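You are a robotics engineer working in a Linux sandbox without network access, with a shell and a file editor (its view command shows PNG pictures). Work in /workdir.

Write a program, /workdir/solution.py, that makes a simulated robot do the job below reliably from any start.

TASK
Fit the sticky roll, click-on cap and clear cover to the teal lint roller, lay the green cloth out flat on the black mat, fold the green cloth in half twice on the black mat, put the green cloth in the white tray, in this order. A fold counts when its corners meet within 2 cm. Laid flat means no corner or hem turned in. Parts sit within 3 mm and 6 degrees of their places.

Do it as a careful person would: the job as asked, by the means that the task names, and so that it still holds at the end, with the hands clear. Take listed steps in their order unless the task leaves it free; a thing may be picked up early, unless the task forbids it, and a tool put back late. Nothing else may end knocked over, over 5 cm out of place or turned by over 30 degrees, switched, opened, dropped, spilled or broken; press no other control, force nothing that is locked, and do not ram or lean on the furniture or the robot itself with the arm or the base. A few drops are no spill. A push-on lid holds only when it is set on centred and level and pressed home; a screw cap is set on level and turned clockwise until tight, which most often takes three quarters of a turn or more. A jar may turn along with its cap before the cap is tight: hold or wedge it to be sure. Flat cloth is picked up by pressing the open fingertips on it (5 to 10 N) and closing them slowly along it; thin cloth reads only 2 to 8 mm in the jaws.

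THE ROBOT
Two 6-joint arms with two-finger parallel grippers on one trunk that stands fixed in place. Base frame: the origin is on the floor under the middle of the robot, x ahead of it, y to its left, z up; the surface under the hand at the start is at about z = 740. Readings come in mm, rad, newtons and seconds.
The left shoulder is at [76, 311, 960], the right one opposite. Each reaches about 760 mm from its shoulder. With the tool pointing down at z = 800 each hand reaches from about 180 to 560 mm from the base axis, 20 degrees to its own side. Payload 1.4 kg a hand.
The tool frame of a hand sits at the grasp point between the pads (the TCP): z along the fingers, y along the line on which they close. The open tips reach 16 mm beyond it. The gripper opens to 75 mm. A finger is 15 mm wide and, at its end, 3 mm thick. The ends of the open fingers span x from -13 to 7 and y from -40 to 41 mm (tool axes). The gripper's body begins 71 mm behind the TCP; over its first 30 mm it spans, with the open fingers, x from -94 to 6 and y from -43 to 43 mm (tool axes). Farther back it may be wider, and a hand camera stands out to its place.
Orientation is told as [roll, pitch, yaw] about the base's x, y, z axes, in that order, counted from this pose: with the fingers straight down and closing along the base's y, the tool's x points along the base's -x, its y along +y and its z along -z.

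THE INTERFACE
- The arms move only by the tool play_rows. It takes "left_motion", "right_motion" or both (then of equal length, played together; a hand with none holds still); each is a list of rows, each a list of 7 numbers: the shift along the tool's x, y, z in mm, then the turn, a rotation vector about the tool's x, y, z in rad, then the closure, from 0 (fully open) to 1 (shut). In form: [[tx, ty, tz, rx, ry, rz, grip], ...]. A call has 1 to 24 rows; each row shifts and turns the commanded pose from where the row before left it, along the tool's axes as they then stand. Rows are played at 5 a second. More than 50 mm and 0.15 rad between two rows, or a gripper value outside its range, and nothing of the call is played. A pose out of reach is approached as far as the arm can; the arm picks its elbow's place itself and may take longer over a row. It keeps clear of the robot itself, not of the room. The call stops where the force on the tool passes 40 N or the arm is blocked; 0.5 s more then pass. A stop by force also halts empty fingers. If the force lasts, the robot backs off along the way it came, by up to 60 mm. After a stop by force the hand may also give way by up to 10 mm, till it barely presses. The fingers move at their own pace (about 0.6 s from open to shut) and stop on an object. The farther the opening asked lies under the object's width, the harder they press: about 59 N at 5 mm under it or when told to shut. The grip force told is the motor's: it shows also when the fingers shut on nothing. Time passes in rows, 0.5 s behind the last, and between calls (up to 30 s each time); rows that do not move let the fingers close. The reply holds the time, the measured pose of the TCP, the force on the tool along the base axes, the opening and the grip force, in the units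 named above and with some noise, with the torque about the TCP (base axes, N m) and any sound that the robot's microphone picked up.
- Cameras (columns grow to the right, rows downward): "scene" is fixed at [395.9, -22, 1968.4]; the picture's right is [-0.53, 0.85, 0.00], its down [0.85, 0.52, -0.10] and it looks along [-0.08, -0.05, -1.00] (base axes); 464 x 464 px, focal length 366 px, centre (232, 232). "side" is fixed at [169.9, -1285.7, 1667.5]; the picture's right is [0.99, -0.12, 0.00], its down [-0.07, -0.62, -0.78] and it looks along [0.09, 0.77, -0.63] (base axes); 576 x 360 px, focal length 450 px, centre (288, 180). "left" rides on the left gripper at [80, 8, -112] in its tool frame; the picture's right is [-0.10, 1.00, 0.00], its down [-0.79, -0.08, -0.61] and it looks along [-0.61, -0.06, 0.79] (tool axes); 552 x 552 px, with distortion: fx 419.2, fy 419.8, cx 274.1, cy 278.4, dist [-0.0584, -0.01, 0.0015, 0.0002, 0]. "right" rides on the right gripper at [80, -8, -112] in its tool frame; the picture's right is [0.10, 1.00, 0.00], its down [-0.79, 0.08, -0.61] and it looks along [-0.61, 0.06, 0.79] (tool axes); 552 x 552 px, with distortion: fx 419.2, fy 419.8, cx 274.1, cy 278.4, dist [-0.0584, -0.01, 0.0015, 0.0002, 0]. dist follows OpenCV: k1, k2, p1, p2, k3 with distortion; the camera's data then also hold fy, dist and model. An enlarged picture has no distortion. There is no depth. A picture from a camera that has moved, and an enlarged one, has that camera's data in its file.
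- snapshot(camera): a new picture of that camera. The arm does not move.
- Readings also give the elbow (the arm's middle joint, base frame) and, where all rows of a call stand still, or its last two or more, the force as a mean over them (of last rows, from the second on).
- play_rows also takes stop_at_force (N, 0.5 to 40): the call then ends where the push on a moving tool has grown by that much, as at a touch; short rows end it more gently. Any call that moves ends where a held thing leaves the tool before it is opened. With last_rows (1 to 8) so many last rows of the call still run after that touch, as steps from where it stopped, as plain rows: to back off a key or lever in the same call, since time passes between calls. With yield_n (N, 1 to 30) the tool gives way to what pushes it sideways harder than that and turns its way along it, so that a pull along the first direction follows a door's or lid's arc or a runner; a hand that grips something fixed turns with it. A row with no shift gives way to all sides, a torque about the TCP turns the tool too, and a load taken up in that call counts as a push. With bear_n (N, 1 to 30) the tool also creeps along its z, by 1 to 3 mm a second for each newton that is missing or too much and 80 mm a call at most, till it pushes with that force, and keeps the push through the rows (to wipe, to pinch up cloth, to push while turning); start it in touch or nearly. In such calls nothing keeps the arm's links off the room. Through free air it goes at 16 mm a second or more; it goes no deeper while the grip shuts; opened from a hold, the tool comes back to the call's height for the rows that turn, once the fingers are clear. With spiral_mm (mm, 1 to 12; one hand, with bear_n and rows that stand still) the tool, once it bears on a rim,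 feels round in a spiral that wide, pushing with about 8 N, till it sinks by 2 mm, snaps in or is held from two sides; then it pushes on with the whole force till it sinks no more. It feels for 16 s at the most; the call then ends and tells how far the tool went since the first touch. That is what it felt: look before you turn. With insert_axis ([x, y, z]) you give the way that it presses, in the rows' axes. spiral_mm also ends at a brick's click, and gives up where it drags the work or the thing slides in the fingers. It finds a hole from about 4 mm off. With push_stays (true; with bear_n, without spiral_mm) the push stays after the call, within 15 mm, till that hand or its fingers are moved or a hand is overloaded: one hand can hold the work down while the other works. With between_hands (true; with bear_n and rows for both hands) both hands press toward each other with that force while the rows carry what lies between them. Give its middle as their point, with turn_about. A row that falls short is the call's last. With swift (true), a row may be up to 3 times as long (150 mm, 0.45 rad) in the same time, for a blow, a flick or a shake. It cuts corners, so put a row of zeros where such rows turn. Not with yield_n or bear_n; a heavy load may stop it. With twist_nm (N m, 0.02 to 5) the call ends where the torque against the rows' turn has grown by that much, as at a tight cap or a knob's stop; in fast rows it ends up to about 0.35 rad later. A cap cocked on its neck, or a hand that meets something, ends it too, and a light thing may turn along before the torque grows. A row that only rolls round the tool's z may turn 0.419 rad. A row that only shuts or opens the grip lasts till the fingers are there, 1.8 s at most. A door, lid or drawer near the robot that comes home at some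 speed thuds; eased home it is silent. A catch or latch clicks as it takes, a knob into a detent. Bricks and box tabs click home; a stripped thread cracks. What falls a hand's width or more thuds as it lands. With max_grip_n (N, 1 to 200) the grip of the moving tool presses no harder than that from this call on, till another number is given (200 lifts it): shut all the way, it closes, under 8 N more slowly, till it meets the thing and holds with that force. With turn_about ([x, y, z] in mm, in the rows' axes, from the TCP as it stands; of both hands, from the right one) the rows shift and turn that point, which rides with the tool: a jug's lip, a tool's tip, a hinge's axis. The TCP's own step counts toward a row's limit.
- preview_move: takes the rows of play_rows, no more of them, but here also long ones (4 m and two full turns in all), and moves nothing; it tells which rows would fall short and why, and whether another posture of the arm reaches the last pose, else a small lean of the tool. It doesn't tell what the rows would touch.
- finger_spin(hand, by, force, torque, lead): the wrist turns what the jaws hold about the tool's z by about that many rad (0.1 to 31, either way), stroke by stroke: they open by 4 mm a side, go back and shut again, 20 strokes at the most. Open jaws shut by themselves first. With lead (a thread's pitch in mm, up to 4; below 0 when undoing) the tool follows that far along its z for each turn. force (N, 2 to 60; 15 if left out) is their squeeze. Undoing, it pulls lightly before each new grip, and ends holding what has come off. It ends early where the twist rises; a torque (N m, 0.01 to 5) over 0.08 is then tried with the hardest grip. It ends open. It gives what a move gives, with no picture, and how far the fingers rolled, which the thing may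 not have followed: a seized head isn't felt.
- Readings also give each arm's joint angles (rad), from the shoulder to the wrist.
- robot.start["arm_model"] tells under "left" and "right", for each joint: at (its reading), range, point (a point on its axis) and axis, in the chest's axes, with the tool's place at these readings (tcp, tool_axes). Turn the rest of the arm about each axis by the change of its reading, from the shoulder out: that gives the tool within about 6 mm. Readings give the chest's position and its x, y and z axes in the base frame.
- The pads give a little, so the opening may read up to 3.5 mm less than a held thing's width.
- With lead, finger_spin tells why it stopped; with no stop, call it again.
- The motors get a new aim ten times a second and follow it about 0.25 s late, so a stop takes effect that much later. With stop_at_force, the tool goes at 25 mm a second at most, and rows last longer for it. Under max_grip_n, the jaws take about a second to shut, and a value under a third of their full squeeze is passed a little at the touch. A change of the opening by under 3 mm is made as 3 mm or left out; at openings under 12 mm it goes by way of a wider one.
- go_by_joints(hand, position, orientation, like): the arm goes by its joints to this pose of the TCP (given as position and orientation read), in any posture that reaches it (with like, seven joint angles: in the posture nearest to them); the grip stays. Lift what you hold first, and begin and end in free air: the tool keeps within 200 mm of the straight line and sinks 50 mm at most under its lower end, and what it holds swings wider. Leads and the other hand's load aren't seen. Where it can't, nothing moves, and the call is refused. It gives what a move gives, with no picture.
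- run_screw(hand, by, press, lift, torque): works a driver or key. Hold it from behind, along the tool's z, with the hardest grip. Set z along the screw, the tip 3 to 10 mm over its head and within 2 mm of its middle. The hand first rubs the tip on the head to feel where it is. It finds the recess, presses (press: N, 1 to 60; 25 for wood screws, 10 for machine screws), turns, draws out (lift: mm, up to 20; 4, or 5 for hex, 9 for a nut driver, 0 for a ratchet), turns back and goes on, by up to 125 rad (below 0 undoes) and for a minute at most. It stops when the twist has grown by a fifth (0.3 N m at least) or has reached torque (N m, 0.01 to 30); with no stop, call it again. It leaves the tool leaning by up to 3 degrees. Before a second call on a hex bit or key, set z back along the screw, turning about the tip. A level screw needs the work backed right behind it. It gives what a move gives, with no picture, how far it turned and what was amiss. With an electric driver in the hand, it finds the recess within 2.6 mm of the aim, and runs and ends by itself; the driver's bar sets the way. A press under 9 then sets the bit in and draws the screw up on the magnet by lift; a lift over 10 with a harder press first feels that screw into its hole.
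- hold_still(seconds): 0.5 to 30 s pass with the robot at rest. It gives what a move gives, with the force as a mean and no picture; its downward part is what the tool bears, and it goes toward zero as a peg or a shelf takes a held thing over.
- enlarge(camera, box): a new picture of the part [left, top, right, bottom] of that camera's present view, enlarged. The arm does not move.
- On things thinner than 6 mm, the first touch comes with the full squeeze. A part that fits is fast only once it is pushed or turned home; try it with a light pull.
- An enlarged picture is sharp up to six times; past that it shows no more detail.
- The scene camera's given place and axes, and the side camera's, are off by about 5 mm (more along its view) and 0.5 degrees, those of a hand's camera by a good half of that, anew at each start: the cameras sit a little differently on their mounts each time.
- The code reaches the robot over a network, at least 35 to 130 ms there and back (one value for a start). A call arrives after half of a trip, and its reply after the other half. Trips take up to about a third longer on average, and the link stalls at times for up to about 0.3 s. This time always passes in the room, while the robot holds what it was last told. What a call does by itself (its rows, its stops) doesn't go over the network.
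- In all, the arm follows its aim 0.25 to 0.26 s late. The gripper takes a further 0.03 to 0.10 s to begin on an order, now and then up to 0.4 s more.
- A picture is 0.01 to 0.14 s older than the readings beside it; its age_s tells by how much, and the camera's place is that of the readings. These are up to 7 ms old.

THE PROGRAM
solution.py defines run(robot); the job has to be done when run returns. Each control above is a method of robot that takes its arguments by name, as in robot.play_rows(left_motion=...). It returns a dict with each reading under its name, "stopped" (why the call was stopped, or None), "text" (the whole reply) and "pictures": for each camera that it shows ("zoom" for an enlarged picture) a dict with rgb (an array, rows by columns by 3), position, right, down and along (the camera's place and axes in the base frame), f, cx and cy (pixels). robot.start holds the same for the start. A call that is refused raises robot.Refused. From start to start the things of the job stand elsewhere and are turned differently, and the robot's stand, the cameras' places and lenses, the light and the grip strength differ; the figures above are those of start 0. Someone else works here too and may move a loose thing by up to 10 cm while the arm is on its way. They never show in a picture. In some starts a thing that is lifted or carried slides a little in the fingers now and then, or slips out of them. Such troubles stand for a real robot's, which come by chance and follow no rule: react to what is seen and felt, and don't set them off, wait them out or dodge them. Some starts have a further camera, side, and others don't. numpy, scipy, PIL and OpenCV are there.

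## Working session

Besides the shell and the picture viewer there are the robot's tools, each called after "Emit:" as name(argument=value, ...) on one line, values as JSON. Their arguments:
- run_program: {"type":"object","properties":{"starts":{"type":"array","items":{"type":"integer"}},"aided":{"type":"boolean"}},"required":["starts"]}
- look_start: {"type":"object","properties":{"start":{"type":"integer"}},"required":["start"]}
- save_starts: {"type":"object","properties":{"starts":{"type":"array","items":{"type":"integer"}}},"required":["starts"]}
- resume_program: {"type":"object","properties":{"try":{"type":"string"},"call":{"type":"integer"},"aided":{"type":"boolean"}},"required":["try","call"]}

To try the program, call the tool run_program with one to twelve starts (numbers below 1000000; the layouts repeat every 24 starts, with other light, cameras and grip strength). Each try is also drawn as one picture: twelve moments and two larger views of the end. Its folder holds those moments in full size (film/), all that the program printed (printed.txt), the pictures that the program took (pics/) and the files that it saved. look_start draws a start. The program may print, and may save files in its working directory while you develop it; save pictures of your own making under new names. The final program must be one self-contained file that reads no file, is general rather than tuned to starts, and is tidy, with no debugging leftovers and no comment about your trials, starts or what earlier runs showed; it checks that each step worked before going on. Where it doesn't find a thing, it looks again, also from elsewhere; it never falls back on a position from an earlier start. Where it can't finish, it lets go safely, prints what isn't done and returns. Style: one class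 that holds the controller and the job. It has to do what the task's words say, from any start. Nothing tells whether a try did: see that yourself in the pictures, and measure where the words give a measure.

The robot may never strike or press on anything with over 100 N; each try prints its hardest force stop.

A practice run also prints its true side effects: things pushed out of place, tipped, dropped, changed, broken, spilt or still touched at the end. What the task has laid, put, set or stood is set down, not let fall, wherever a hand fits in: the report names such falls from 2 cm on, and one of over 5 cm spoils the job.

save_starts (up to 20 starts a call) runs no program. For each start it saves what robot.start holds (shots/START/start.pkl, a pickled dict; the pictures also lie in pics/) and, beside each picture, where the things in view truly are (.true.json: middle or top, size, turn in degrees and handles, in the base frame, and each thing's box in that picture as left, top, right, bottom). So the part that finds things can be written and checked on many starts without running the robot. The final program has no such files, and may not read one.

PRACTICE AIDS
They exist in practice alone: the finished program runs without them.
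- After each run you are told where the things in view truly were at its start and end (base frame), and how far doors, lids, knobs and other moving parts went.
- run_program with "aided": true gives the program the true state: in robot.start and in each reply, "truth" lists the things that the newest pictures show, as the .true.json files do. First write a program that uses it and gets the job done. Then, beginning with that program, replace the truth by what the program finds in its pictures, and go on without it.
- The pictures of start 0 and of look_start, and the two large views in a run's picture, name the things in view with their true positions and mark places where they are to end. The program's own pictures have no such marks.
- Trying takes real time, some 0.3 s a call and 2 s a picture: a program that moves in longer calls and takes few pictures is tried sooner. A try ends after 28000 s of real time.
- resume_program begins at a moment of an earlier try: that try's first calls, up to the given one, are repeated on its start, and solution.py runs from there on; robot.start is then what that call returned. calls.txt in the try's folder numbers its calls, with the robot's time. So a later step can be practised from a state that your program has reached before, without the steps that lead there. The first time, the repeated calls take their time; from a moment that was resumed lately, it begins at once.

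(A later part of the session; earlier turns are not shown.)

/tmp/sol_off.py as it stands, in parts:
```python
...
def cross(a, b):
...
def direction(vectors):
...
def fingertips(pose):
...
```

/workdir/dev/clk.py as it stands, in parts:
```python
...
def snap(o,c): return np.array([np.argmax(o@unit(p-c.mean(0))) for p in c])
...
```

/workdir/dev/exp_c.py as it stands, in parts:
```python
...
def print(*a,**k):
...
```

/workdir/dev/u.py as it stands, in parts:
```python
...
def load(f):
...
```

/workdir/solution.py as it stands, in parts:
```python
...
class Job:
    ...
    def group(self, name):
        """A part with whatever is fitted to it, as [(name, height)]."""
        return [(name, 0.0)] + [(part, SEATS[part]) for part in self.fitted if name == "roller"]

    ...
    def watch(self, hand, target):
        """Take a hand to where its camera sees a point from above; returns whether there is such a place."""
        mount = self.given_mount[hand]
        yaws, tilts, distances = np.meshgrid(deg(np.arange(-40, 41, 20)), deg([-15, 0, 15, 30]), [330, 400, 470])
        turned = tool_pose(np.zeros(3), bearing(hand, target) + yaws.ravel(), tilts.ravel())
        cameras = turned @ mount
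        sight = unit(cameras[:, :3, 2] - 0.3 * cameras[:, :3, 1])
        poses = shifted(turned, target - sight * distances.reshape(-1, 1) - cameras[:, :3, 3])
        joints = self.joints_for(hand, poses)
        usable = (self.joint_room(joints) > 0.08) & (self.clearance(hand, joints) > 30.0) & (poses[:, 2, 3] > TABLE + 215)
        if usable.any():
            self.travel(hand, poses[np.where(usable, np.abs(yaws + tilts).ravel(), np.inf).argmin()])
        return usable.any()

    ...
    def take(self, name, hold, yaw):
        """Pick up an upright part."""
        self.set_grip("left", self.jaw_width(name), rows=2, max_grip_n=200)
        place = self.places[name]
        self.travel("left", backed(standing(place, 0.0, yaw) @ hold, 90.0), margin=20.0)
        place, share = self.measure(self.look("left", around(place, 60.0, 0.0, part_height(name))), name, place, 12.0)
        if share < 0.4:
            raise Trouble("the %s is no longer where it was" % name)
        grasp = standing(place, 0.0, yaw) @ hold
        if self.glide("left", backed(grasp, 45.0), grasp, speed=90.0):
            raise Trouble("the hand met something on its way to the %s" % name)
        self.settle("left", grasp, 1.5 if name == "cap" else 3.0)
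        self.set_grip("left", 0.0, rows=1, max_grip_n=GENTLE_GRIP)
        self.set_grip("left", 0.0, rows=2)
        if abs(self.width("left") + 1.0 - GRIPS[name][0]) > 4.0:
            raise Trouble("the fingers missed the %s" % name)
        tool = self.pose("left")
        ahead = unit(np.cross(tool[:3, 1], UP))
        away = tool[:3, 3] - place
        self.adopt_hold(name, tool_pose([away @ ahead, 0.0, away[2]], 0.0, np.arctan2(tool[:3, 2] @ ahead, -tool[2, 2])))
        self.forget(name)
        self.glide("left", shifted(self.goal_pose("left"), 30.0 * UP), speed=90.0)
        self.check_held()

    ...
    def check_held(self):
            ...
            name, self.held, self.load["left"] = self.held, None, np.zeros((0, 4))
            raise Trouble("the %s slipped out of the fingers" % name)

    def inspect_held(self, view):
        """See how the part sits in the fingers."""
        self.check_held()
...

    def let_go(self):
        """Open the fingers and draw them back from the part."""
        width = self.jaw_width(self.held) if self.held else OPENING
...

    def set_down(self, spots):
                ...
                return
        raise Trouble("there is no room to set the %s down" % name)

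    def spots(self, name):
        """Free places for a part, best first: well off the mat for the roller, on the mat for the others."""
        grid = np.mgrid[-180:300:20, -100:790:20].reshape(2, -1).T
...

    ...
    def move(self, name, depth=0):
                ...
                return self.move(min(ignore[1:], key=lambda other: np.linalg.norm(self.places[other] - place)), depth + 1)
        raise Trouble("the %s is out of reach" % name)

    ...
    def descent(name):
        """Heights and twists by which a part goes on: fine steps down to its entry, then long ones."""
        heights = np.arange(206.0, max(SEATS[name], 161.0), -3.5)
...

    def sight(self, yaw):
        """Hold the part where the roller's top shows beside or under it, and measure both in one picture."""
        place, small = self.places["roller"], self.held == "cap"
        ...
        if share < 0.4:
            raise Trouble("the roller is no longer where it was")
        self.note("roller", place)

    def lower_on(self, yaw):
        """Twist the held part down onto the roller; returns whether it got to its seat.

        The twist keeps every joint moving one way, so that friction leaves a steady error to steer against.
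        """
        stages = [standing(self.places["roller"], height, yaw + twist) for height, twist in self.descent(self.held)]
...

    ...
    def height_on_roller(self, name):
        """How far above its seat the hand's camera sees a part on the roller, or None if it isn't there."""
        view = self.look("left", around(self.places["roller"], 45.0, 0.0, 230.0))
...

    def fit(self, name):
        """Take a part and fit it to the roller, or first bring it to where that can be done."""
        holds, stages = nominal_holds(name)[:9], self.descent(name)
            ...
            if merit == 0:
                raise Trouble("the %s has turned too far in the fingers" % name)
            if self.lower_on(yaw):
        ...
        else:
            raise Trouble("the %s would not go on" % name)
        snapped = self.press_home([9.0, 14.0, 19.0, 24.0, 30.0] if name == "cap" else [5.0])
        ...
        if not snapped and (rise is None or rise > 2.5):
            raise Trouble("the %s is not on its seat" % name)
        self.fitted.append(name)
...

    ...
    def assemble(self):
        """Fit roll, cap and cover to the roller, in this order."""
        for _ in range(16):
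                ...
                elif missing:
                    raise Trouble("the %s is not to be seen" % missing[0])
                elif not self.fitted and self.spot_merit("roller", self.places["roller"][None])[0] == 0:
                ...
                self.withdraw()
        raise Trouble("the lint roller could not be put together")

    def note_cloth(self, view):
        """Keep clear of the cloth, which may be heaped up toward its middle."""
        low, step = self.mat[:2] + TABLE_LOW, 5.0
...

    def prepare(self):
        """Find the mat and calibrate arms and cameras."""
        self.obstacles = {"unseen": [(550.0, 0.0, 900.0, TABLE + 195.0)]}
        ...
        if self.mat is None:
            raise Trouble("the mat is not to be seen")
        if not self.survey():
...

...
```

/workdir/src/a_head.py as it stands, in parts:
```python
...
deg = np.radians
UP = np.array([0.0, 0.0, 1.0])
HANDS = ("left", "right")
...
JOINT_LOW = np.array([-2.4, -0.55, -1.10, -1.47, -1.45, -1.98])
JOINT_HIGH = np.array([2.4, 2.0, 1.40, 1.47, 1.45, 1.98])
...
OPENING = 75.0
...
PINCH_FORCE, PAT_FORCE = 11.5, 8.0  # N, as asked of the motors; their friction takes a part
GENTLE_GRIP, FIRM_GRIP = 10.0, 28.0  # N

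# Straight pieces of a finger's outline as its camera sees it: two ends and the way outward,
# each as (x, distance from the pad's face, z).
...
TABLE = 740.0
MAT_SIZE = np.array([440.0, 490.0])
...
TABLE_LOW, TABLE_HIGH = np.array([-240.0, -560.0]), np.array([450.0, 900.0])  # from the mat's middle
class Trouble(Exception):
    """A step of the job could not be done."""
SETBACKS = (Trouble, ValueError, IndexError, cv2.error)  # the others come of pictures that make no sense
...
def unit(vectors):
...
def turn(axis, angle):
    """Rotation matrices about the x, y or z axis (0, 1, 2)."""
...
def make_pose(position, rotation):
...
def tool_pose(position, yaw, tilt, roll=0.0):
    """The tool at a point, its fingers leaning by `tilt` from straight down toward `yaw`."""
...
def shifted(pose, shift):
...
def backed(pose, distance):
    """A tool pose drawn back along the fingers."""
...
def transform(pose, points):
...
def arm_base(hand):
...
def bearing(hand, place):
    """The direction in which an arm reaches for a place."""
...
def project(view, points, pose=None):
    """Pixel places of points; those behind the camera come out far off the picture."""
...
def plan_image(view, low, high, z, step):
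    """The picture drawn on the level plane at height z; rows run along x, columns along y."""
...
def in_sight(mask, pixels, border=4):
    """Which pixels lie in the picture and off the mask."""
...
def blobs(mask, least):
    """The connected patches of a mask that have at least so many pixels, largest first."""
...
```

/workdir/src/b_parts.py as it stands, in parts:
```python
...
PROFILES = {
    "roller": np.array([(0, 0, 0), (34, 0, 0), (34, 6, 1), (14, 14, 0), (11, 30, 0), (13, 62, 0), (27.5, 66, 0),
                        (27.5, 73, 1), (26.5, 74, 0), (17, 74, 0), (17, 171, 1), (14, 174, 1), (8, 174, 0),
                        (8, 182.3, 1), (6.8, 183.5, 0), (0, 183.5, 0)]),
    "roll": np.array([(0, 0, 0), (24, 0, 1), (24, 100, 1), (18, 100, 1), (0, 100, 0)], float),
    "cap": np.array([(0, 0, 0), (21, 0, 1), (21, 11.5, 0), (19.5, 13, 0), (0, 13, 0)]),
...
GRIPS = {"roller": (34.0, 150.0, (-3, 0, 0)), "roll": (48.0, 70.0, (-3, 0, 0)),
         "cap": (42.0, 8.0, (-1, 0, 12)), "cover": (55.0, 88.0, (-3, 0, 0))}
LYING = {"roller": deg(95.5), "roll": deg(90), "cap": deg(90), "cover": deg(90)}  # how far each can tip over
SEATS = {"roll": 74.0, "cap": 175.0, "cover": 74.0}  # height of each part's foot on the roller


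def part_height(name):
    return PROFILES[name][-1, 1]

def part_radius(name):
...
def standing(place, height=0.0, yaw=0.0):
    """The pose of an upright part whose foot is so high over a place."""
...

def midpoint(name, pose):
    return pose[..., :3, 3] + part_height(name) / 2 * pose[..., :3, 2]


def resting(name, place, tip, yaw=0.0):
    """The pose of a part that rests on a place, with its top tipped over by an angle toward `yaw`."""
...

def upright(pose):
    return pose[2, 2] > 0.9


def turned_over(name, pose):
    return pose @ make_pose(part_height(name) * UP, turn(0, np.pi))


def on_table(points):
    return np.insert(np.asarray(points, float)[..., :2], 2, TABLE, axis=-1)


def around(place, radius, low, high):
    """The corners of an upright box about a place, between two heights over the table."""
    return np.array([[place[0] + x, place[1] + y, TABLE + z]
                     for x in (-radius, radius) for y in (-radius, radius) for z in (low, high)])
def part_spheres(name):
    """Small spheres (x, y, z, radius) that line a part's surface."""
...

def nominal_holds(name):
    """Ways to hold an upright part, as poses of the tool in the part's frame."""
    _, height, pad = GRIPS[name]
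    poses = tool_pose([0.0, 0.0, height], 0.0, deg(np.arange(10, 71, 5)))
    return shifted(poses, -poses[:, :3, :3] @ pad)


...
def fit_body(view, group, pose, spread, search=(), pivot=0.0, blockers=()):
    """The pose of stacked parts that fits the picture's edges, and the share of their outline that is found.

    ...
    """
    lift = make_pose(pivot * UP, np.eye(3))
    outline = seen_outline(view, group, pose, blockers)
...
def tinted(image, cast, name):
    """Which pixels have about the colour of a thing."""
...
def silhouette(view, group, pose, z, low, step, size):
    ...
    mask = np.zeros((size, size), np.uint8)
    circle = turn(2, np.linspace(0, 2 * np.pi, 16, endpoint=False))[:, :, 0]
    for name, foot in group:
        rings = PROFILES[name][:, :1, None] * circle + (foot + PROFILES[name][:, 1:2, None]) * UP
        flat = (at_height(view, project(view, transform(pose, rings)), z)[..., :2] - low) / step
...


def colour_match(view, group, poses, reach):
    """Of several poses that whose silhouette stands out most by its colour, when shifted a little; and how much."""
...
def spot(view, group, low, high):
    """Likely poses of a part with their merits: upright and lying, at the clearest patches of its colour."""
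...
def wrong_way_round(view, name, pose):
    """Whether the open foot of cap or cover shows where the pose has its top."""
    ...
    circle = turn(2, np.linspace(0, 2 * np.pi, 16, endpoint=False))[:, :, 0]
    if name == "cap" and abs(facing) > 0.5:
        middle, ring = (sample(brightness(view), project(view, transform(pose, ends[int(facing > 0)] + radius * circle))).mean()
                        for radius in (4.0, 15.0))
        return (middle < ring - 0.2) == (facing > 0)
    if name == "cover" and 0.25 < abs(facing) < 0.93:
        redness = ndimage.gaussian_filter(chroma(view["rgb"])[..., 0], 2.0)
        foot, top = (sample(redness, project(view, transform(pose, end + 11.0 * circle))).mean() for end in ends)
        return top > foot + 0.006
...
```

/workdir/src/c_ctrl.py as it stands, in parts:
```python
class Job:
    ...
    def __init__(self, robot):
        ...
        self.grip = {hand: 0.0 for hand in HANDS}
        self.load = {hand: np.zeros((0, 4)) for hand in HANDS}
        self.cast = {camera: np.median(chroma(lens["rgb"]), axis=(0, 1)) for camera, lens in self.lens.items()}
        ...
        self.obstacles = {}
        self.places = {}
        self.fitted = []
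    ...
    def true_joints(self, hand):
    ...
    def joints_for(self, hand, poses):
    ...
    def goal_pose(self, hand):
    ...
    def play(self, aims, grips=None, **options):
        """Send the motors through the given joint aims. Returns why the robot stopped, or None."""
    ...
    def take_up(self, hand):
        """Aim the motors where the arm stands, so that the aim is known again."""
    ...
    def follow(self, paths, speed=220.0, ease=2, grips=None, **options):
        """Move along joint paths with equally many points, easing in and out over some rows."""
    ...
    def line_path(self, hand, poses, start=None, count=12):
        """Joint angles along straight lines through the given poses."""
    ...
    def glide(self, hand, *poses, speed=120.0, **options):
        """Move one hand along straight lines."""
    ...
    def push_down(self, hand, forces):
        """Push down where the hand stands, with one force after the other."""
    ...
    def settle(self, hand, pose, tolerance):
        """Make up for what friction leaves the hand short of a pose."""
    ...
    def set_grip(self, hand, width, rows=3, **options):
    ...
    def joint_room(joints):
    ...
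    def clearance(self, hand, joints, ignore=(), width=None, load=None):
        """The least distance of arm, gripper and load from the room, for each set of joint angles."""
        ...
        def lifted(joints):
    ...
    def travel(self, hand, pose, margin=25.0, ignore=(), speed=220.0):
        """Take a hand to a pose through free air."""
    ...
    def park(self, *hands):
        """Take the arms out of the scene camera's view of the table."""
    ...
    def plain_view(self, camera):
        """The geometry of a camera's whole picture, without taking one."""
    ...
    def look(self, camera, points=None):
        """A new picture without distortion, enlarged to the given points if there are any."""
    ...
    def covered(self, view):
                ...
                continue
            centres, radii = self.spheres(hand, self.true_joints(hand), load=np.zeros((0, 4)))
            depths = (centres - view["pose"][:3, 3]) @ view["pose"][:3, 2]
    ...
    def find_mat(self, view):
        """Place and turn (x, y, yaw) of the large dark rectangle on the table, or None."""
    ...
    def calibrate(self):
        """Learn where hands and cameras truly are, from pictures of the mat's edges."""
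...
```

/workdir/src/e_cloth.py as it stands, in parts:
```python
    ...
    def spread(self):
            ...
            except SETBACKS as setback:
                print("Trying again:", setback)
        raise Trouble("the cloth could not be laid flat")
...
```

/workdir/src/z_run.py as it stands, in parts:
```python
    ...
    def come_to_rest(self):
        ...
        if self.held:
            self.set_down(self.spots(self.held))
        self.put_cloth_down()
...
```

View /workdir/dev/t.png

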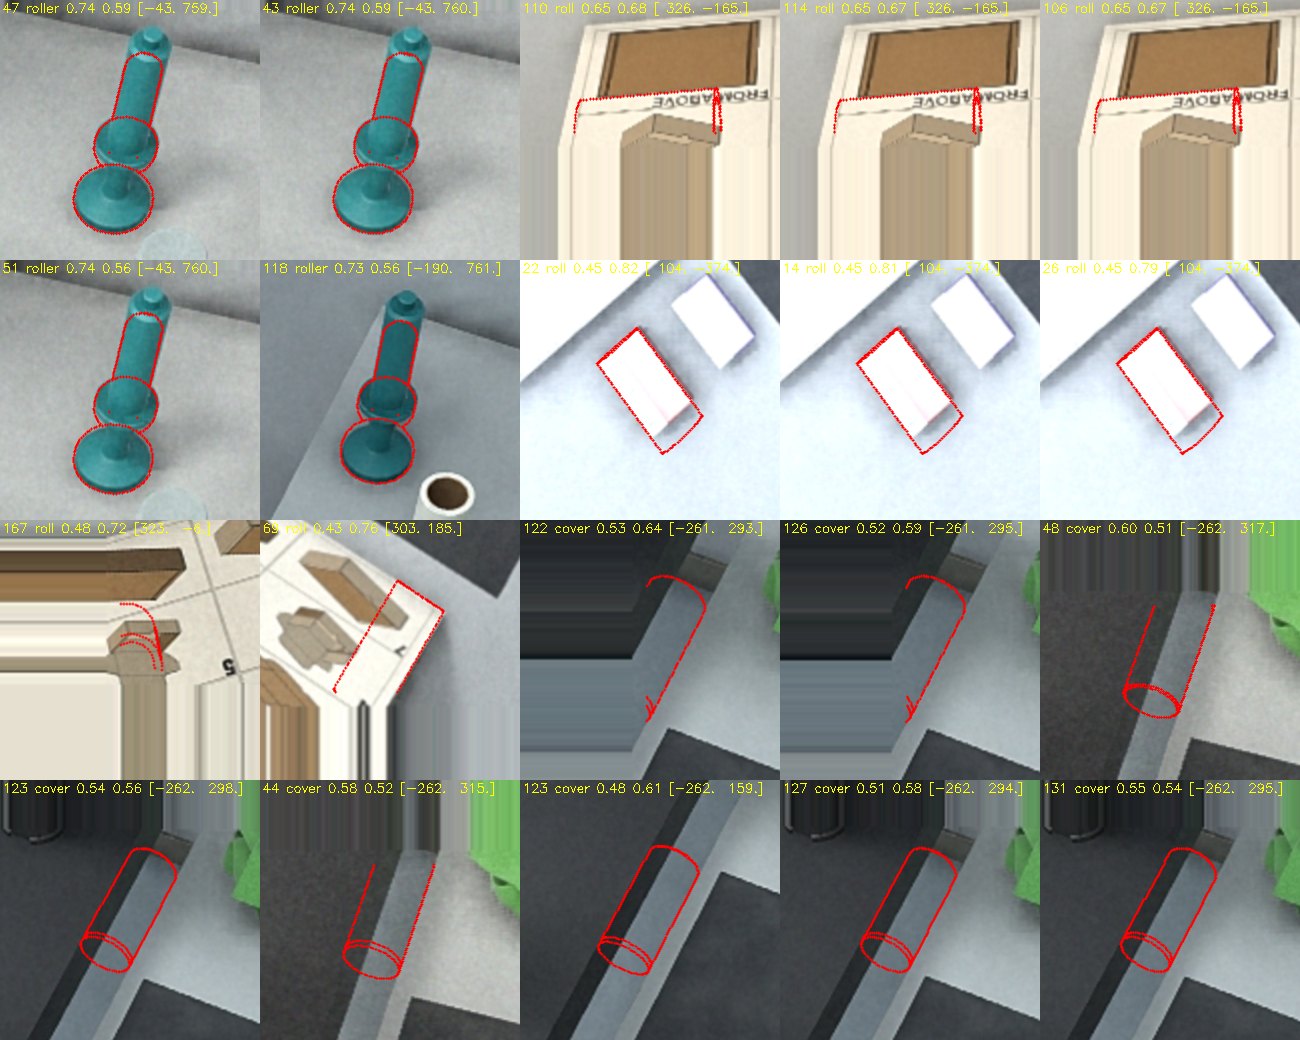

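```bash
cd /workdir && python3 - <<'P'
p='src/b_parts.py'; s=open(p).read()
s=s.replace('''def upright(pose):
    return pose[2, 2] > 0.9
''','''def upright(pose):
    return pose[2, 2] > 0.9


def on_end(pose):
    return abs(pose[2, 2]) > 0.9


def settled(name, pose):
    """The pose in which a part comes to rest on the table, from one that is near to it."""
    place = on_table(midpoint(name, pose))
    if abs(pose[2, 2]) > 0.4:
        return resting(name, place, np.pi * (pose[2, 2] < 0), bearing("left", place))
    return resting(name, place, LYING[name], direction(pose[:2, 2]))
''')
s=s.replace('''def nominal_holds(name):
    """Ways to hold an upright part, as poses of the tool in the part's frame."""
    _, height, pad = GRIPS[name]
    poses = tool_pose([0.0, 0.0, height], 0.0, deg(np.arange(10, 71, 5)))
''','''def nominal_holds(name, tilts):
    """Ways to hold a part, as poses of the tool in the part's frame."""
    _, height, pad = GRIPS[name]
    poses = tool_pose([0.0, 0.0, height], 0.0, tilts)
''')
s=s.replace('''    if name == "cover" and 0.25 < abs(facing) < 0.93:''','''    if name == "cover" and not on_end(pose) and 0.25 < abs(facing) < 0.93:''')
s=s.replace('''    circle = turn(2, np.linspace(0, 2 * np.pi, 16, endpoint=False))[:, :, 0]
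    for name, foot in group:
        rings = PROFILES[name][:, :1, None] * circle''','''    for name, foot in group:
        rings = PROFILES[name][:, :1, None] * CIRCLE''')
s=s.replace('''    circle = turn(2, np.linspace(0, 2 * np.pi, 16, endpoint=False))[:, :, 0]
    if name == "cap"''','''    if name == "cap"''').replace('radius * circle','radius * CIRCLE').replace('11.0 * circle','11.0 * CIRCLE')
s=s.replace('''# height of each part's foot on the roller
''','''# height of each part's foot on the roller
TURNS = deg(np.arange(-180, 180, 15))
SPINS = make_pose(np.zeros(3), turn(2, TURNS))  # turns of a part about its axis, which all look alike
CIRCLE = SPINS[:, :3, 0]
''')
open(p,'w').write(s)

p='src/c_ctrl.py'; s=open(p).read()
s=s.replace("self.places = {}","self.poses = {}")
s=s.replace("self.load = {hand: np.zeros((0, 4)) for hand in HANDS}","self.load = {hand: NO_LOAD for hand in HANDS}").replace("load=np.zeros((0, 4))","load=NO_LOAD")
open(p,'w').write(s)
p='src/a_head.py'; s=open(p).read()
s=s.replace('''GENTLE_GRIP, FIRM_GRIP = 10.0, 28.0  # N
''','''GENTLE_GRIP, FIRM_GRIP = 10.0, 28.0  # N
NO_LOAD = np.zeros((0, 4))
''')
open(p,'w').write(s)
P
cat > src/d_roller.py <<'P'

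    # ------------------------------------------------------------ finding the parts

    def group(self, name):
        """A part with whatever is fitted to it, as [(name, height)]."""
        return [(name, 0.0)] + [(part, SEATS[part]) for part in self.fitted if name == "roller"]

    def note(self, name, pose):
        """Remember how a part rests, and keep clear of it."""
        self.poses[name] = pose
        if upright(pose):
            self.obstacles[name] = [(*pose[:2, 3], radius, TABLE + foot + top) for part, foot in self.group(name)
                                    for (radius, top, _), above in zip(PROFILES[part], PROFILES[part][1:])
                                    if above[0] < radius]
        else:
            axis = transform(pose, np.outer(np.linspace(0.1, 0.9, 7), part_height(name) * UP))
            self.obstacles[name] = [(x, y, part_radius(name), z + part_radius(name)) for x, y, z in axis]

    def forget(self, name):
        self.poses.pop(name, None)
        self.obstacles.pop(name, None)

    def measure(self, view, name, pose, reach, bare=False):
        """The pose of a resting part near a given one, and the share of its outline that is seen there.

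        Of a `bare` roller only its own edges count, as the parts on it have some play.
        """
        group, pose = self.group(name)[:1 if bare else None], settled(name, pose)
        blockers = [(part, lifted(rest, height)) for other, rest in dict(self.poses, **{name: pose}).items()
                    for part, height in self.group(other) if (part, height) not in group]
        if self.held:
            blockers.append((self.held, self.held_pose()))
        steps, give = np.arange(-reach, reach + 1.0, 1.5), 0.7 if view["camera"] == "scene" else 2.5
        if not on_end(pose):
            search = [(1, steps), (2, steps), (3, deg(np.arange(-6, 7, 2)))]
            return fit_body(view, group, pose, np.array([give, 5, 5, 0.08, 0.004, 0, 0]), search, part_height(name) / 2, blockers)
        top, spread = 0.9 * part_height(name), np.array([5, 5, give, 0.004, 0.004, 0, 0])
        leaning, share = fit_body(view, group, pose, spread, [(0, steps), (1, steps)], top, blockers)
        return shifted(pose, (lifted(leaning, top) - lifted(pose, top))[:3, 3]), share

    def on_open_table(self, point):
        """Whether a point is on the table at the left arm's side, and not where the leaflet stands."""
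        ahead, leftward = point[:2] - self.mat[:2]
        return ahead > -235.0 and leftward > -240.0 and (ahead < 250.0 or leftward > 240.0)

    def find(self, view, name, low, high):
        """Look for a part where it was, then in a region of the table; note it if it is there."""
        def guesses():
            yield [colour_match(view, self.group(name), [self.poses[name]], 6.0)] if name in self.poses else []
            yield spot(view, self.group(name), low, high)

        for likely in guesses():
            measured = [(merit, *self.measure(view, name, pose, 6.0)) for merit, pose in likely
                        if merit > 0.25 and self.on_open_table(midpoint(name, pose))]
            merits = [merit + share + 0.12 * on_end(pose) for merit, pose, share in measured]
            if max(merits, default=0.0) > 1.0:
                pose = measured[np.argmax(merits)][1]
                self.note(name, settled(name, turned_over(name, pose) if wrong_way_round(view, name, pose) else pose))
                return True
        return False

    def watch(self, hand, target):
        """Take a hand to where its camera sees a point from above; returns whether there is such a place."""
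        mount = self.given_mount[hand]
        yaws, tilts, distances = np.meshgrid(deg(np.arange(-40, 41, 20)), deg([-15, 0, 15, 30]), [330, 400, 470])
        turned = tool_pose(np.zeros(3), bearing(hand, target) + yaws.ravel(), tilts.ravel())
        cameras = turned @ mount
        sight = unit(cameras[:, :3, 2] - 0.3 * cameras[:, :3, 1])
        poses = shifted(turned, target - sight * distances.reshape(-1, 1) - cameras[:, :3, 3])
        joints = self.joints_for(hand, poses)
        usable = (self.joint_room(joints) > 0.08) & (self.clearance(hand, joints) > 30.0) & (poses[:, 2, 3] > TABLE + 215)
        if usable.any():
            self.travel(hand, poses[np.where(usable, np.abs(yaws + tilts).ravel(), np.inf).argmin()])
        return usable.any()

    def survey(self):
        """Find the parts that rest on the table, and the cloth. Returns the names of missing parts."""
        self.park()
        missing = [name for name in PROFILES if name not in self.fitted and name != self.held]
        middle, low, high = self.mat[:2], self.mat[:2] + TABLE_LOW * [1, 0.4], self.mat[:2] + TABLE_HIGH
        for index, offset in enumerate(([90, 480], [0, 0], [90, 750])):
            if missing or index == 0:
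                view = self.look("scene", around(middle + offset, 310.0, 0.0, 100.0))
                if index == 0:
                    self.note_cloth(view)
                missing = [name for name in missing if not self.find(view, name, low, high)]
        guesses = [np.array(self.obstacles[name][0][:2]) for name in missing if name in self.obstacles]
        for target in guesses + [middle + offset for offset in ([150, 350], [100, 560], [-60, 700], [50, 100])]:
            if missing and self.watch("left", np.append(target, TABLE + 40.0)):
                view = self.look("left")
                missing = [name for name in missing if not self.find(view, name, target - 220.0, target + 220.0)]
        for name in missing:
            self.poses.pop(name, None)
        return missing

    # ------------------------------------------------------------ handling the parts

    def held_pose(self):
        return self.pose("left") @ np.linalg.inv(self.hold)

    @staticmethod
    def jaw_width(name):
        return min(OPENING, GRIPS[name][0] + 26.0)

    def ways(self, name, rests, holds, stages=((0.0, 0.0), (30.0, 0.0)), ignore=()):
        """For each hold the index of the best of several resting poses of a part, and its merit; zero is no way.

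        The hand takes the part through stages (height, twist), and comes to and leaves the first along its fingers.
        """
        poses = [shifted(rests @ standing(np.zeros(3), 0.0, twist), height * UP)[:, None] @ holds for height, twist in stages]
        joints = self.joints_for("left", np.array(poses + [backed(poses[0], way) for way in (30.0, 60.0, 90.0)]))
        room, slant = self.joint_room(joints).min(axis=0), np.abs(poses[0][..., 2, 1])
        usable = (room > 0.04) & (fingertips(poses[0])[..., 2] - slant * self.jaw_width(name) / 2 > TABLE)
        gap = np.zeros(room.shape)
        gap[usable] = self.clearance("left", joints[:, usable], (name, "table", "arm") + ignore,
                                     self.jaw_width(name), NO_LOAD).min(axis=0)
        merit = np.minimum(gap, 20.0) / 20.0 + np.minimum(room, 0.25) / 0.25 + 2.0 - np.abs(joints[0, ..., 5]) / 2.0 - slant
        merit *= gap > 6.0
        return merit.argmax(axis=0), merit.max(axis=0)

    def take(self, name, hold):
        """Look at a resting part from close by, and pick it up."""
        self.set_grip("left", self.jaw_width(name), rows=2, max_grip_n=200)
        middle = midpoint(name, self.poses[name])
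        self.travel("left", backed(self.poses[name] @ hold, 90.0), margin=20.0)
        view = self.look("left", np.vstack([around(middle, 60.0, 0.0, 30.0), lifted(self.poses[name], part_height(name))[:3, 3]]))
        pose, share = self.measure(view, name, self.poses[name], 12.0)
        if share < 0.4 or wrong_way_round(view, name, pose):
            self.find(self.look("left"), name, middle[:2] - 150.0, middle[:2] + 150.0)
            raise Trouble("the %s is not as it was seen" % name)
        self.grasp(name, pose, hold)
        self.forget(name)
        self.glide("left", shifted(self.goal_pose("left"), 30.0 * UP), speed=90.0)
        self.check_held()

    def grasp(self, name, pose, hold):
        """Bring the open fingers along their length to a part, and close them on it."""
        if self.glide("left", backed(pose @ hold, 45.0), pose @ hold, speed=90.0):
            raise Trouble("the hand met something on its way to the %s" % name)
        self.settle("left", pose @ hold, 1.5 if name == "cap" else 3.0)
        self.set_grip("left", 0.0, rows=1, max_grip_n=FIRM_GRIP if name == "roller" else GENTLE_GRIP)
        self.set_grip("left", 0.0, rows=2)
        if abs(self.width("left") + 1.0 - GRIPS[name][0]) > 4.0:
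            raise Trouble("the fingers missed the %s" % name)
        tool, axis = self.pose("left"), pose[:3, 2]
        ahead, away = unit(np.cross(tool[:3, 1], axis)), tool[:3, 3] - pose[:3, 3]
        self.adopt_hold(name, tool_pose([away @ ahead, 0.0, away @ axis], 0.0, np.arctan2(tool[:3, 2] @ ahead, -tool[:3, 2] @ axis)))

    def adopt_hold(self, name, hold):
        self.held, self.hold = name, hold
        spheres = part_spheres(name)
        self.load["left"] = np.column_stack([transform(np.linalg.inv(hold), spheres[:, :3]), spheres[:, 3]])

    def check_held(self):
        """Notice if the part is lost, and keep well clear of where it may have fallen."""
        if self.width("left") < 5.0:
            name, self.held, self.load["left"] = self.held, None, NO_LOAD
            self.obstacles[name] = [(*self.held_pose()[:2, 3], 110.0, TABLE + part_height(name))]
            raise Trouble("the %s slipped out of the fingers" % name)

    def carry_part(self, pose):
        """Take the held part to a pose, slowly, so that it would not topple or roll far if it fell."""
        try:
            self.travel("left", pose @ self.hold, margin=20.0, speed=110.0)
        except Trouble:
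            self.set_grip("left", 0.0, rows=10)
            self.check_held()
            raise
        self.check_held()

    def inspect_held(self, view):
        """See how the part sits in the fingers."""
        name, guess = self.held, view["tool"] @ np.linalg.inv(self.hold)
        spread = np.array([1.2, 0.5, 1.2, 0.008, 0.03 if name == "cap" else 0.012, 0.0, 0.012 * (name in ("roll", "cover"))])
        slides = [(0, np.arange(-9, 10, 1.5)), (2, np.arange(-33, 7, 1.5)), (4, deg(np.arange(-16, 17, 2)))]
        (pose, share), (slid, slid_share) = (fit_body(dict(view, mask=0 * view["mask"]), [(name, 0.0)], guess, spread, search,
                                                      self.hold[2, 3]) for search in ((), slides))
        if max(share, slid_share) > 0.35:
            self.adopt_hold(name, np.linalg.inv(slid if slid_share > share + 0.12 else pose) @ view["tool"])

    def let_go(self):
        """Open the fingers and draw them back from the part."""
        width = self.jaw_width(self.held) if self.held else OPENING
        self.set_grip("left", min(self.width("left") + 4.0, OPENING), rows=2, max_grip_n=200)
        self.set_grip("left", width, rows=2)
        self.held, self.load["left"] = None, NO_LOAD
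        path = self.line_path("left", [backed(self.goal_pose("left"), 80.0)])
        self.follow({"left": np.clip(path, JOINT_LOW, JOINT_HIGH)}, 100.0)

    @staticmethod
    def attitudes(name, place):
        """Sets of poses in which a part may be let go at a place, best first: upright, nearly so, then lying."""
        tips = np.append(deg([0, 8, 25] if name == "cap" else [0, 8]), LYING[name] - deg([0, 10]))
        return [np.concatenate([resting(name, place, side * tip, bearing("left", place) + TURNS) for side in (1, -1)])
                for tip in tips]

    def set_down(self):
        """Set the held part down at a free place: upright if the hand can do that, else lying."""
        name = self.held
        for rests in itertools.chain(*zip(*[self.attitudes(name, place) for place in self.spots(name)])):
            (index,), (merit,) = self.ways(name, rests, self.hold[None])
            if merit > 0:
                self.carry_part(shifted(rests[index], 30.0 * UP))
                self.inspect_held(self.look("left"))
                self.glide("left", *[shifted(rests[index], height * UP) @ self.hold for height in (15.0, -3.0)], speed=50.0)
                self.check_held()
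                self.note(name, settled(name, self.held_pose()))
                return self.let_go()
        raise Trouble("there is no room to set the %s down" % name)

    def spots(self, name):
        """Free places for a part, best first: well off the mat for the roller, on the mat for the others."""
        grid = np.mgrid[-180:300:20, -100:790:20].reshape(2, -1).T
        places = on_table(self.mat[:2] + grid)
        merit = self.spot_merit(name, places)
        return places[np.argsort(-merit)[:min(40, np.sum(merit > 0))]]

    def spot_merit(self, name, places):
        columns = np.array([column for other, columns in self.obstacles.items() if other != name for column in columns])
        gap = np.min(np.linalg.norm(places[:, None, :2] - columns[:, :2], axis=2) - columns[:, 2], axis=1)
        reach = np.linalg.norm((places - arm_base("left"))[:, :2], axis=1)
        off_mat = places[:, 1] - self.mat[1] - MAT_SIZE[1] / 2
        scene = self.plain_view("scene")
        seen = in_sight(np.zeros(scene["rgb"].shape[:2]), project(scene, places + 190.0 * UP))
        merit = 300.0 + np.minimum(gap, 140.0) - np.abs(reach - 435.0) + 25.0 * seen - 0.05 * np.abs(off_mat)
        return merit * (gap > 65.0) * (np.abs(reach - 440.0) < 80.0) * (off_mat > 220.0 if name == "roller" else off_mat < 0.0)

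    def hold_worth(self, name, holds):
        """For each hold how near to upright the part could be set down with it; zero if not at all."""
        reached = [self.ways(name, rests, holds)[1] for place in self.spots(name)[:1] for rests in self.attitudes(name, place)]
        return np.max([np.zeros(len(holds))] + [(merits + 3.0 * rank) * (merits > 0)
                                                for rank, merits in enumerate(reached[::-1])], axis=0)

    def move(self, name, depth=0):
        """Carry a part to a free place and stand it up there, or else first one that is in its way."""
        pose = self.poses[name]
        tilts = deg(np.arange(10, 71, 5) if upright(pose) else np.arange(-180, 180, 5))
        holds = nominal_holds(name, tilts)
        worth = 1.0 - 0.6 * np.abs(tilts - deg(30)) if upright(pose) else self.hold_worth(name, holds)
        others = [other for other in self.poses if other != name and len(self.group(other)) == 1]
        for ignore in [(), ("cloth",)] + [("cloth", other) for other in others] + [("cloth", *others)]:
            spins, merits = self.ways(name, pose @ SPINS, holds, ignore=ignore)
            merits = (merits + worth) * (merits * worth > 0)
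            if merits.max() > 0 and len(ignore) < 2:
                self.take(name, SPINS[spins[merits.argmax()]] @ holds[merits.argmax()])
                return self.set_down()
            if merits.max() > 0 and depth < 2:
                return self.move(min(ignore[1:], key=lambda other: np.linalg.norm((self.poses[other] - pose)[:2, 3])), depth + 1)
        raise Trouble("the %s is out of reach" % name)

    # ------------------------------------------------------------ the lint roller

    @staticmethod
    def descent(name):
        """Heights and twists by which a part goes on: fine steps down to its entry, then long ones."""
        heights = np.arange(206.0, max(SEATS[name], 161.0), -3.5)
        rest = heights[-1] - SEATS[name]
        heights = np.append(heights, np.linspace(heights[-1], SEATS[name] - 1.5, int(rest / 22) + 2)[1:])
        return list(zip(heights, deg(2.0) * (np.arange(len(heights)) - 8)))

    def ways_on(self, name, holds):
        """For each hold the best spin with which a part goes onto the roller, and its merit."""
        stages = self.descent(name)
        spins, merits = self.ways(name, self.poses["roller"] @ SPINS, holds, [stages[-1], stages[0]], ("roller",))
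        return SPINS[spins], merits

    def sight(self, spin):
        """Hold the part where the roller's top shows beside or under it, and measure both in one picture."""
        roller, small = self.poses["roller"], self.held == "cap"
        offsets = [[-10.0, 0.0, 235.0]] if small else [[-45.0, side, 206.0] for side in (70.0, -70.0)]
        poses = roller @ spin @ make_pose(offsets, np.eye(3))
        joints = self.joints_for("left", poses @ self.hold)
        self.carry_part(poses[np.argmax(np.minimum(self.clearance("left", joints), 30.0) / 300.0 + self.joint_room(joints))])
        view = self.look("left", np.vstack([around(roller[:3, 3], 30.0, 50.0, 190.0),
                                            around(self.held_pose()[:3, 3], 30.0, 200.0, 240.0 + part_height(self.held))]))
        self.inspect_held(view)
        roller, share = self.measure(view, "roller", roller, 12.0, bare=small)
        if share < 0.4:
            raise Trouble("the roller is no longer where it was")
        self.note("roller", roller)

    def lower_on(self, spin):
        """Twist the held part down onto the roller; returns whether it got to its seat.

        The twist keeps every joint moving one way, so that friction leaves a steady error to steer against.
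        """
        stages = [self.poses["roller"] @ spin @ standing(np.zeros(3), *stage) for stage in self.descent(self.held)]
        self.glide("left", lifted(stages[0], 6.0) @ self.hold, speed=100.0)
        bias = np.zeros(3)
        for stage in stages:
            stopped = self.step("left", shifted(stage @ self.hold, bias))
            self.check_held()
            miss = self.held_pose()[:3, 3] - stage[:3, 3]
            if stopped or miss[2] > 6.0:
                self.glide("left", stages[0] @ self.hold, speed=60.0)
                return False
            bias[:2] -= 0.6 * np.clip(miss[:2], -2.5, 2.5)
        return True

    def press_home(self):
        """Push the held part down, harder each time, and let go. Returns whether it was heard to snap."""
        self.set_grip("left", 0.0, rows=2, max_grip_n=FIRM_GRIP)
        self.goal["left"], pushing, snapped = self.true_joints("left"), 0.0, False
        for force in [9.0, 14.0, 19.0, 24.0, 30.0] if self.held == "cap" else [5.0]:
            stopped = self.push_down("left", np.linspace(pushing, force, 3)[1:])
            pushing, snapped = 0.0 if stopped else force, "heard" in self.reading["text"]
            if stopped or snapped:
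                break
        self.push_down("left", np.linspace(pushing, 0.0, 4)[1:])
        self.let_go()
        return snapped

    def put_on(self, spin):
        """Bring the held part to its seat on the roller. Returns whether it was heard to snap."""
        for _ in range(4):
            self.sight(spin)
            (spin,), (merit,) = self.ways_on(self.held, self.hold[None])
            if merit == 0:
                raise Trouble("the %s has turned too far in the fingers" % self.held)
            if self.lower_on(spin):
                return self.press_home()
        raise Trouble("the %s would not go on" % self.held)

    def height_on_roller(self, name):
        """How far above its seat the hand's camera sees a part on the roller, or None if it isn't there."""
        view = self.look("left", around(self.poses["roller"][:3, 3], 45.0, 0.0, 230.0))
        under = self.group("roller")
        self.fitted.append(name)
        roller = self.measure(view, "roller", self.poses["roller"], 6.0)[0]
        self.fitted.pop()
        pose, share = fit_body(view, [(name, 0.0)], lifted(roller, SEATS[name]), np.array([0.7, 0.7, 3, 0.01, 0.01, 0, 0]),
                               [(2, np.arange(-2.0, 112.0))], blockers=[(part, lifted(roller, height)) for part, height in under])
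        if share < 0.4 or colour_match(view, [(name, 0.0)], [pose], 3.0)[0] < 0.15:
            return None
        self.note("roller", roller)
        return pose[2, 3] - roller[2, 3] - SEATS[name]

    def fit(self, name):
        """Take a part and fit it to the roller, or first bring it to where that can be done."""
        tilts = deg(np.arange(10, 51, 5))
        holds = nominal_holds(name, tilts)
        spins, merits = self.ways_on(name, holds)
        pick_spins, pick_merits = self.ways(name, self.poses[name] @ SPINS, holds)
        total = (merits + pick_merits - 0.9 * np.abs(tilts - deg(25))) * (merits * pick_merits > 0)
        if total.max() == 0:
            return self.move(name if merits.max() > 0 else self.nearest_to_roller())
        hold, spin = holds[total.argmax()], spins[total.argmax()]
        self.take(name, SPINS[pick_spins[total.argmax()]] @ hold)
        try:
            snapped = self.put_on(spin)
        except Trouble as trouble:
            if self.held:
                raise
            print("Looking at the roller:", trouble)
            snapped = False
            self.let_go()
            self.travel("left", backed(lifted(self.poses["roller"], SEATS[name]) @ spin @ hold, 80.0), 20.0, (name,))
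        self.see_seated(name, spin @ hold, snapped)

    def see_seated(self, name, hold, snapped):
        """Make sure that a part is on its seat, and push it home if it sits higher."""
        for _ in range(3):
            rise = 0.0 if snapped and name == "cap" else self.height_on_roller(name)
            if rise is None:
                raise Trouble("the %s is not on the roller" % name)
            if rise < (1.5 if name == "cap" else 2.5):
                self.forget(name)
                self.fitted.append(name)
                return self.note("roller", self.poses["roller"])
            seat = lifted(self.poses["roller"], SEATS[name])
            self.set_grip("left", self.jaw_width(name), rows=2)
            self.grasp(name, lifted(seat, rise), hold)
            self.glide("left", shifted(self.goal_pose("left"), -rise * UP), speed=40.0)
            snapped = self.press_home()
        raise Trouble("the %s is not on its seat" % name)

    def nearest_to_roller(self):
        return min((name for name in self.poses if name != "roller"),
                   key=lambda name: np.linalg.norm((self.poses[name] - self.poses["roller"])[:2, 3]))

    def withdraw(self):
        """Draw the empty left hand back from whatever it is at."""
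        if not self.held and self.clearance("left", self.goal["left"]) < 10.0:
            self.let_go()

    def assemble(self):
        """Fit roll, cap and cover to the roller, in this order."""
        for _ in range(24):
            todo = [name for name in SEATS if name not in self.fitted]
            if not todo:
                return
            try:
                missing = self.survey()
                fallen = [name for name, pose in self.poses.items() if not upright(pose)]
                if self.held:
                    self.set_down()
                elif "roller" in missing or todo[0] in missing:
                    raise Trouble("the %s is not to be seen" % missing[0])
                elif fallen:
                    self.move(fallen[0])
                elif not self.fitted and self.spot_merit("roller", self.poses["roller"][None, :3, 3])[0] == 0:
                    self.move("roller")
                else:
                    self.fit(todo[0])
            except SETBACKS as setback:
                print("Trying again:", setback)
                self.withdraw()
        raise Trouble("the lint roller could not be put together")

    def note_cloth(self, view):
        """Keep clear of the cloth, which may be heaped up toward its middle."""
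        low, step = self.mat[:2] + TABLE_LOW, 5.0
        plan = plan_image(view, low, self.mat[:2] + TABLE_HIGH, TABLE + 10.0, step)
        patches = blobs(tinted(plan, view["cast"], "cloth"), 100)
        if patches:
            inward = step * ndimage.distance_transform_edt(np.any(patches, axis=0))[::5, ::5]
            self.obstacles["cloth"] = [(*(low + 5 * step * index), 15.0, TABLE + min(20.0 + 1.2 * inward[tuple(index)], 70.0))
                                       for index in np.argwhere(inward > 0)]

    def prepare(self):
        """Find the mat and calibrate arms and cameras."""
        self.obstacles = {"unseen": [(550.0, 0.0, 900.0, TABLE + 195.0)]}
        for hand in HANDS:
            self.take_up(hand)
        self.park()
        self.mat = self.find_mat(self.look("scene"))
        if self.mat is None:
            raise Trouble("the mat is not to be seen")
        tallest = max((part_height(name) for name in self.survey()), default=0.0)
        self.obstacles["unseen"] = [(self.mat[0] + 130.0, self.mat[1] + 480.0, 230.0, TABLE + tallest)]
        self.calibrate()
        del self.obstacles["unseen"]
P
python3 - <<'P'
p='/workdir/src/b_parts.py'; s=open(p).read()
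s=s.replace('''def midpoint(name, pose):''','''def lifted(pose, height):
    """A part's pose moved along its own axis."""
    return shifted(pose, height * pose[..., :3, 2])


def midpoint(name, pose):''').replace("    return pose[..., :3, 3] + part_height(name) / 2 * pose[..., :3, 2]","    return lifted(pose, part_height(name) / 2)[..., :3, 3]")
s=s.replace('''    lift = make_pose(pivot * UP, np.eye(3))''','''    lift = standing(np.zeros(3), pivot)''')
open(p,'w').write(s)
p='/workdir/src/z_run.py'; s=open(p).read()
s=s.replace("self.set_down(self.spots(self.held))","self.set_down()")
open(p,'w').write(s)
P
grep -n "lifted" src/c_ctrl.py
```

```text
226:        def lifted(joints):
237:            ways = sorted(([start, a, b, goal] for b in lifted(goal) for a in lifted(start)[:12]), key=length)
```

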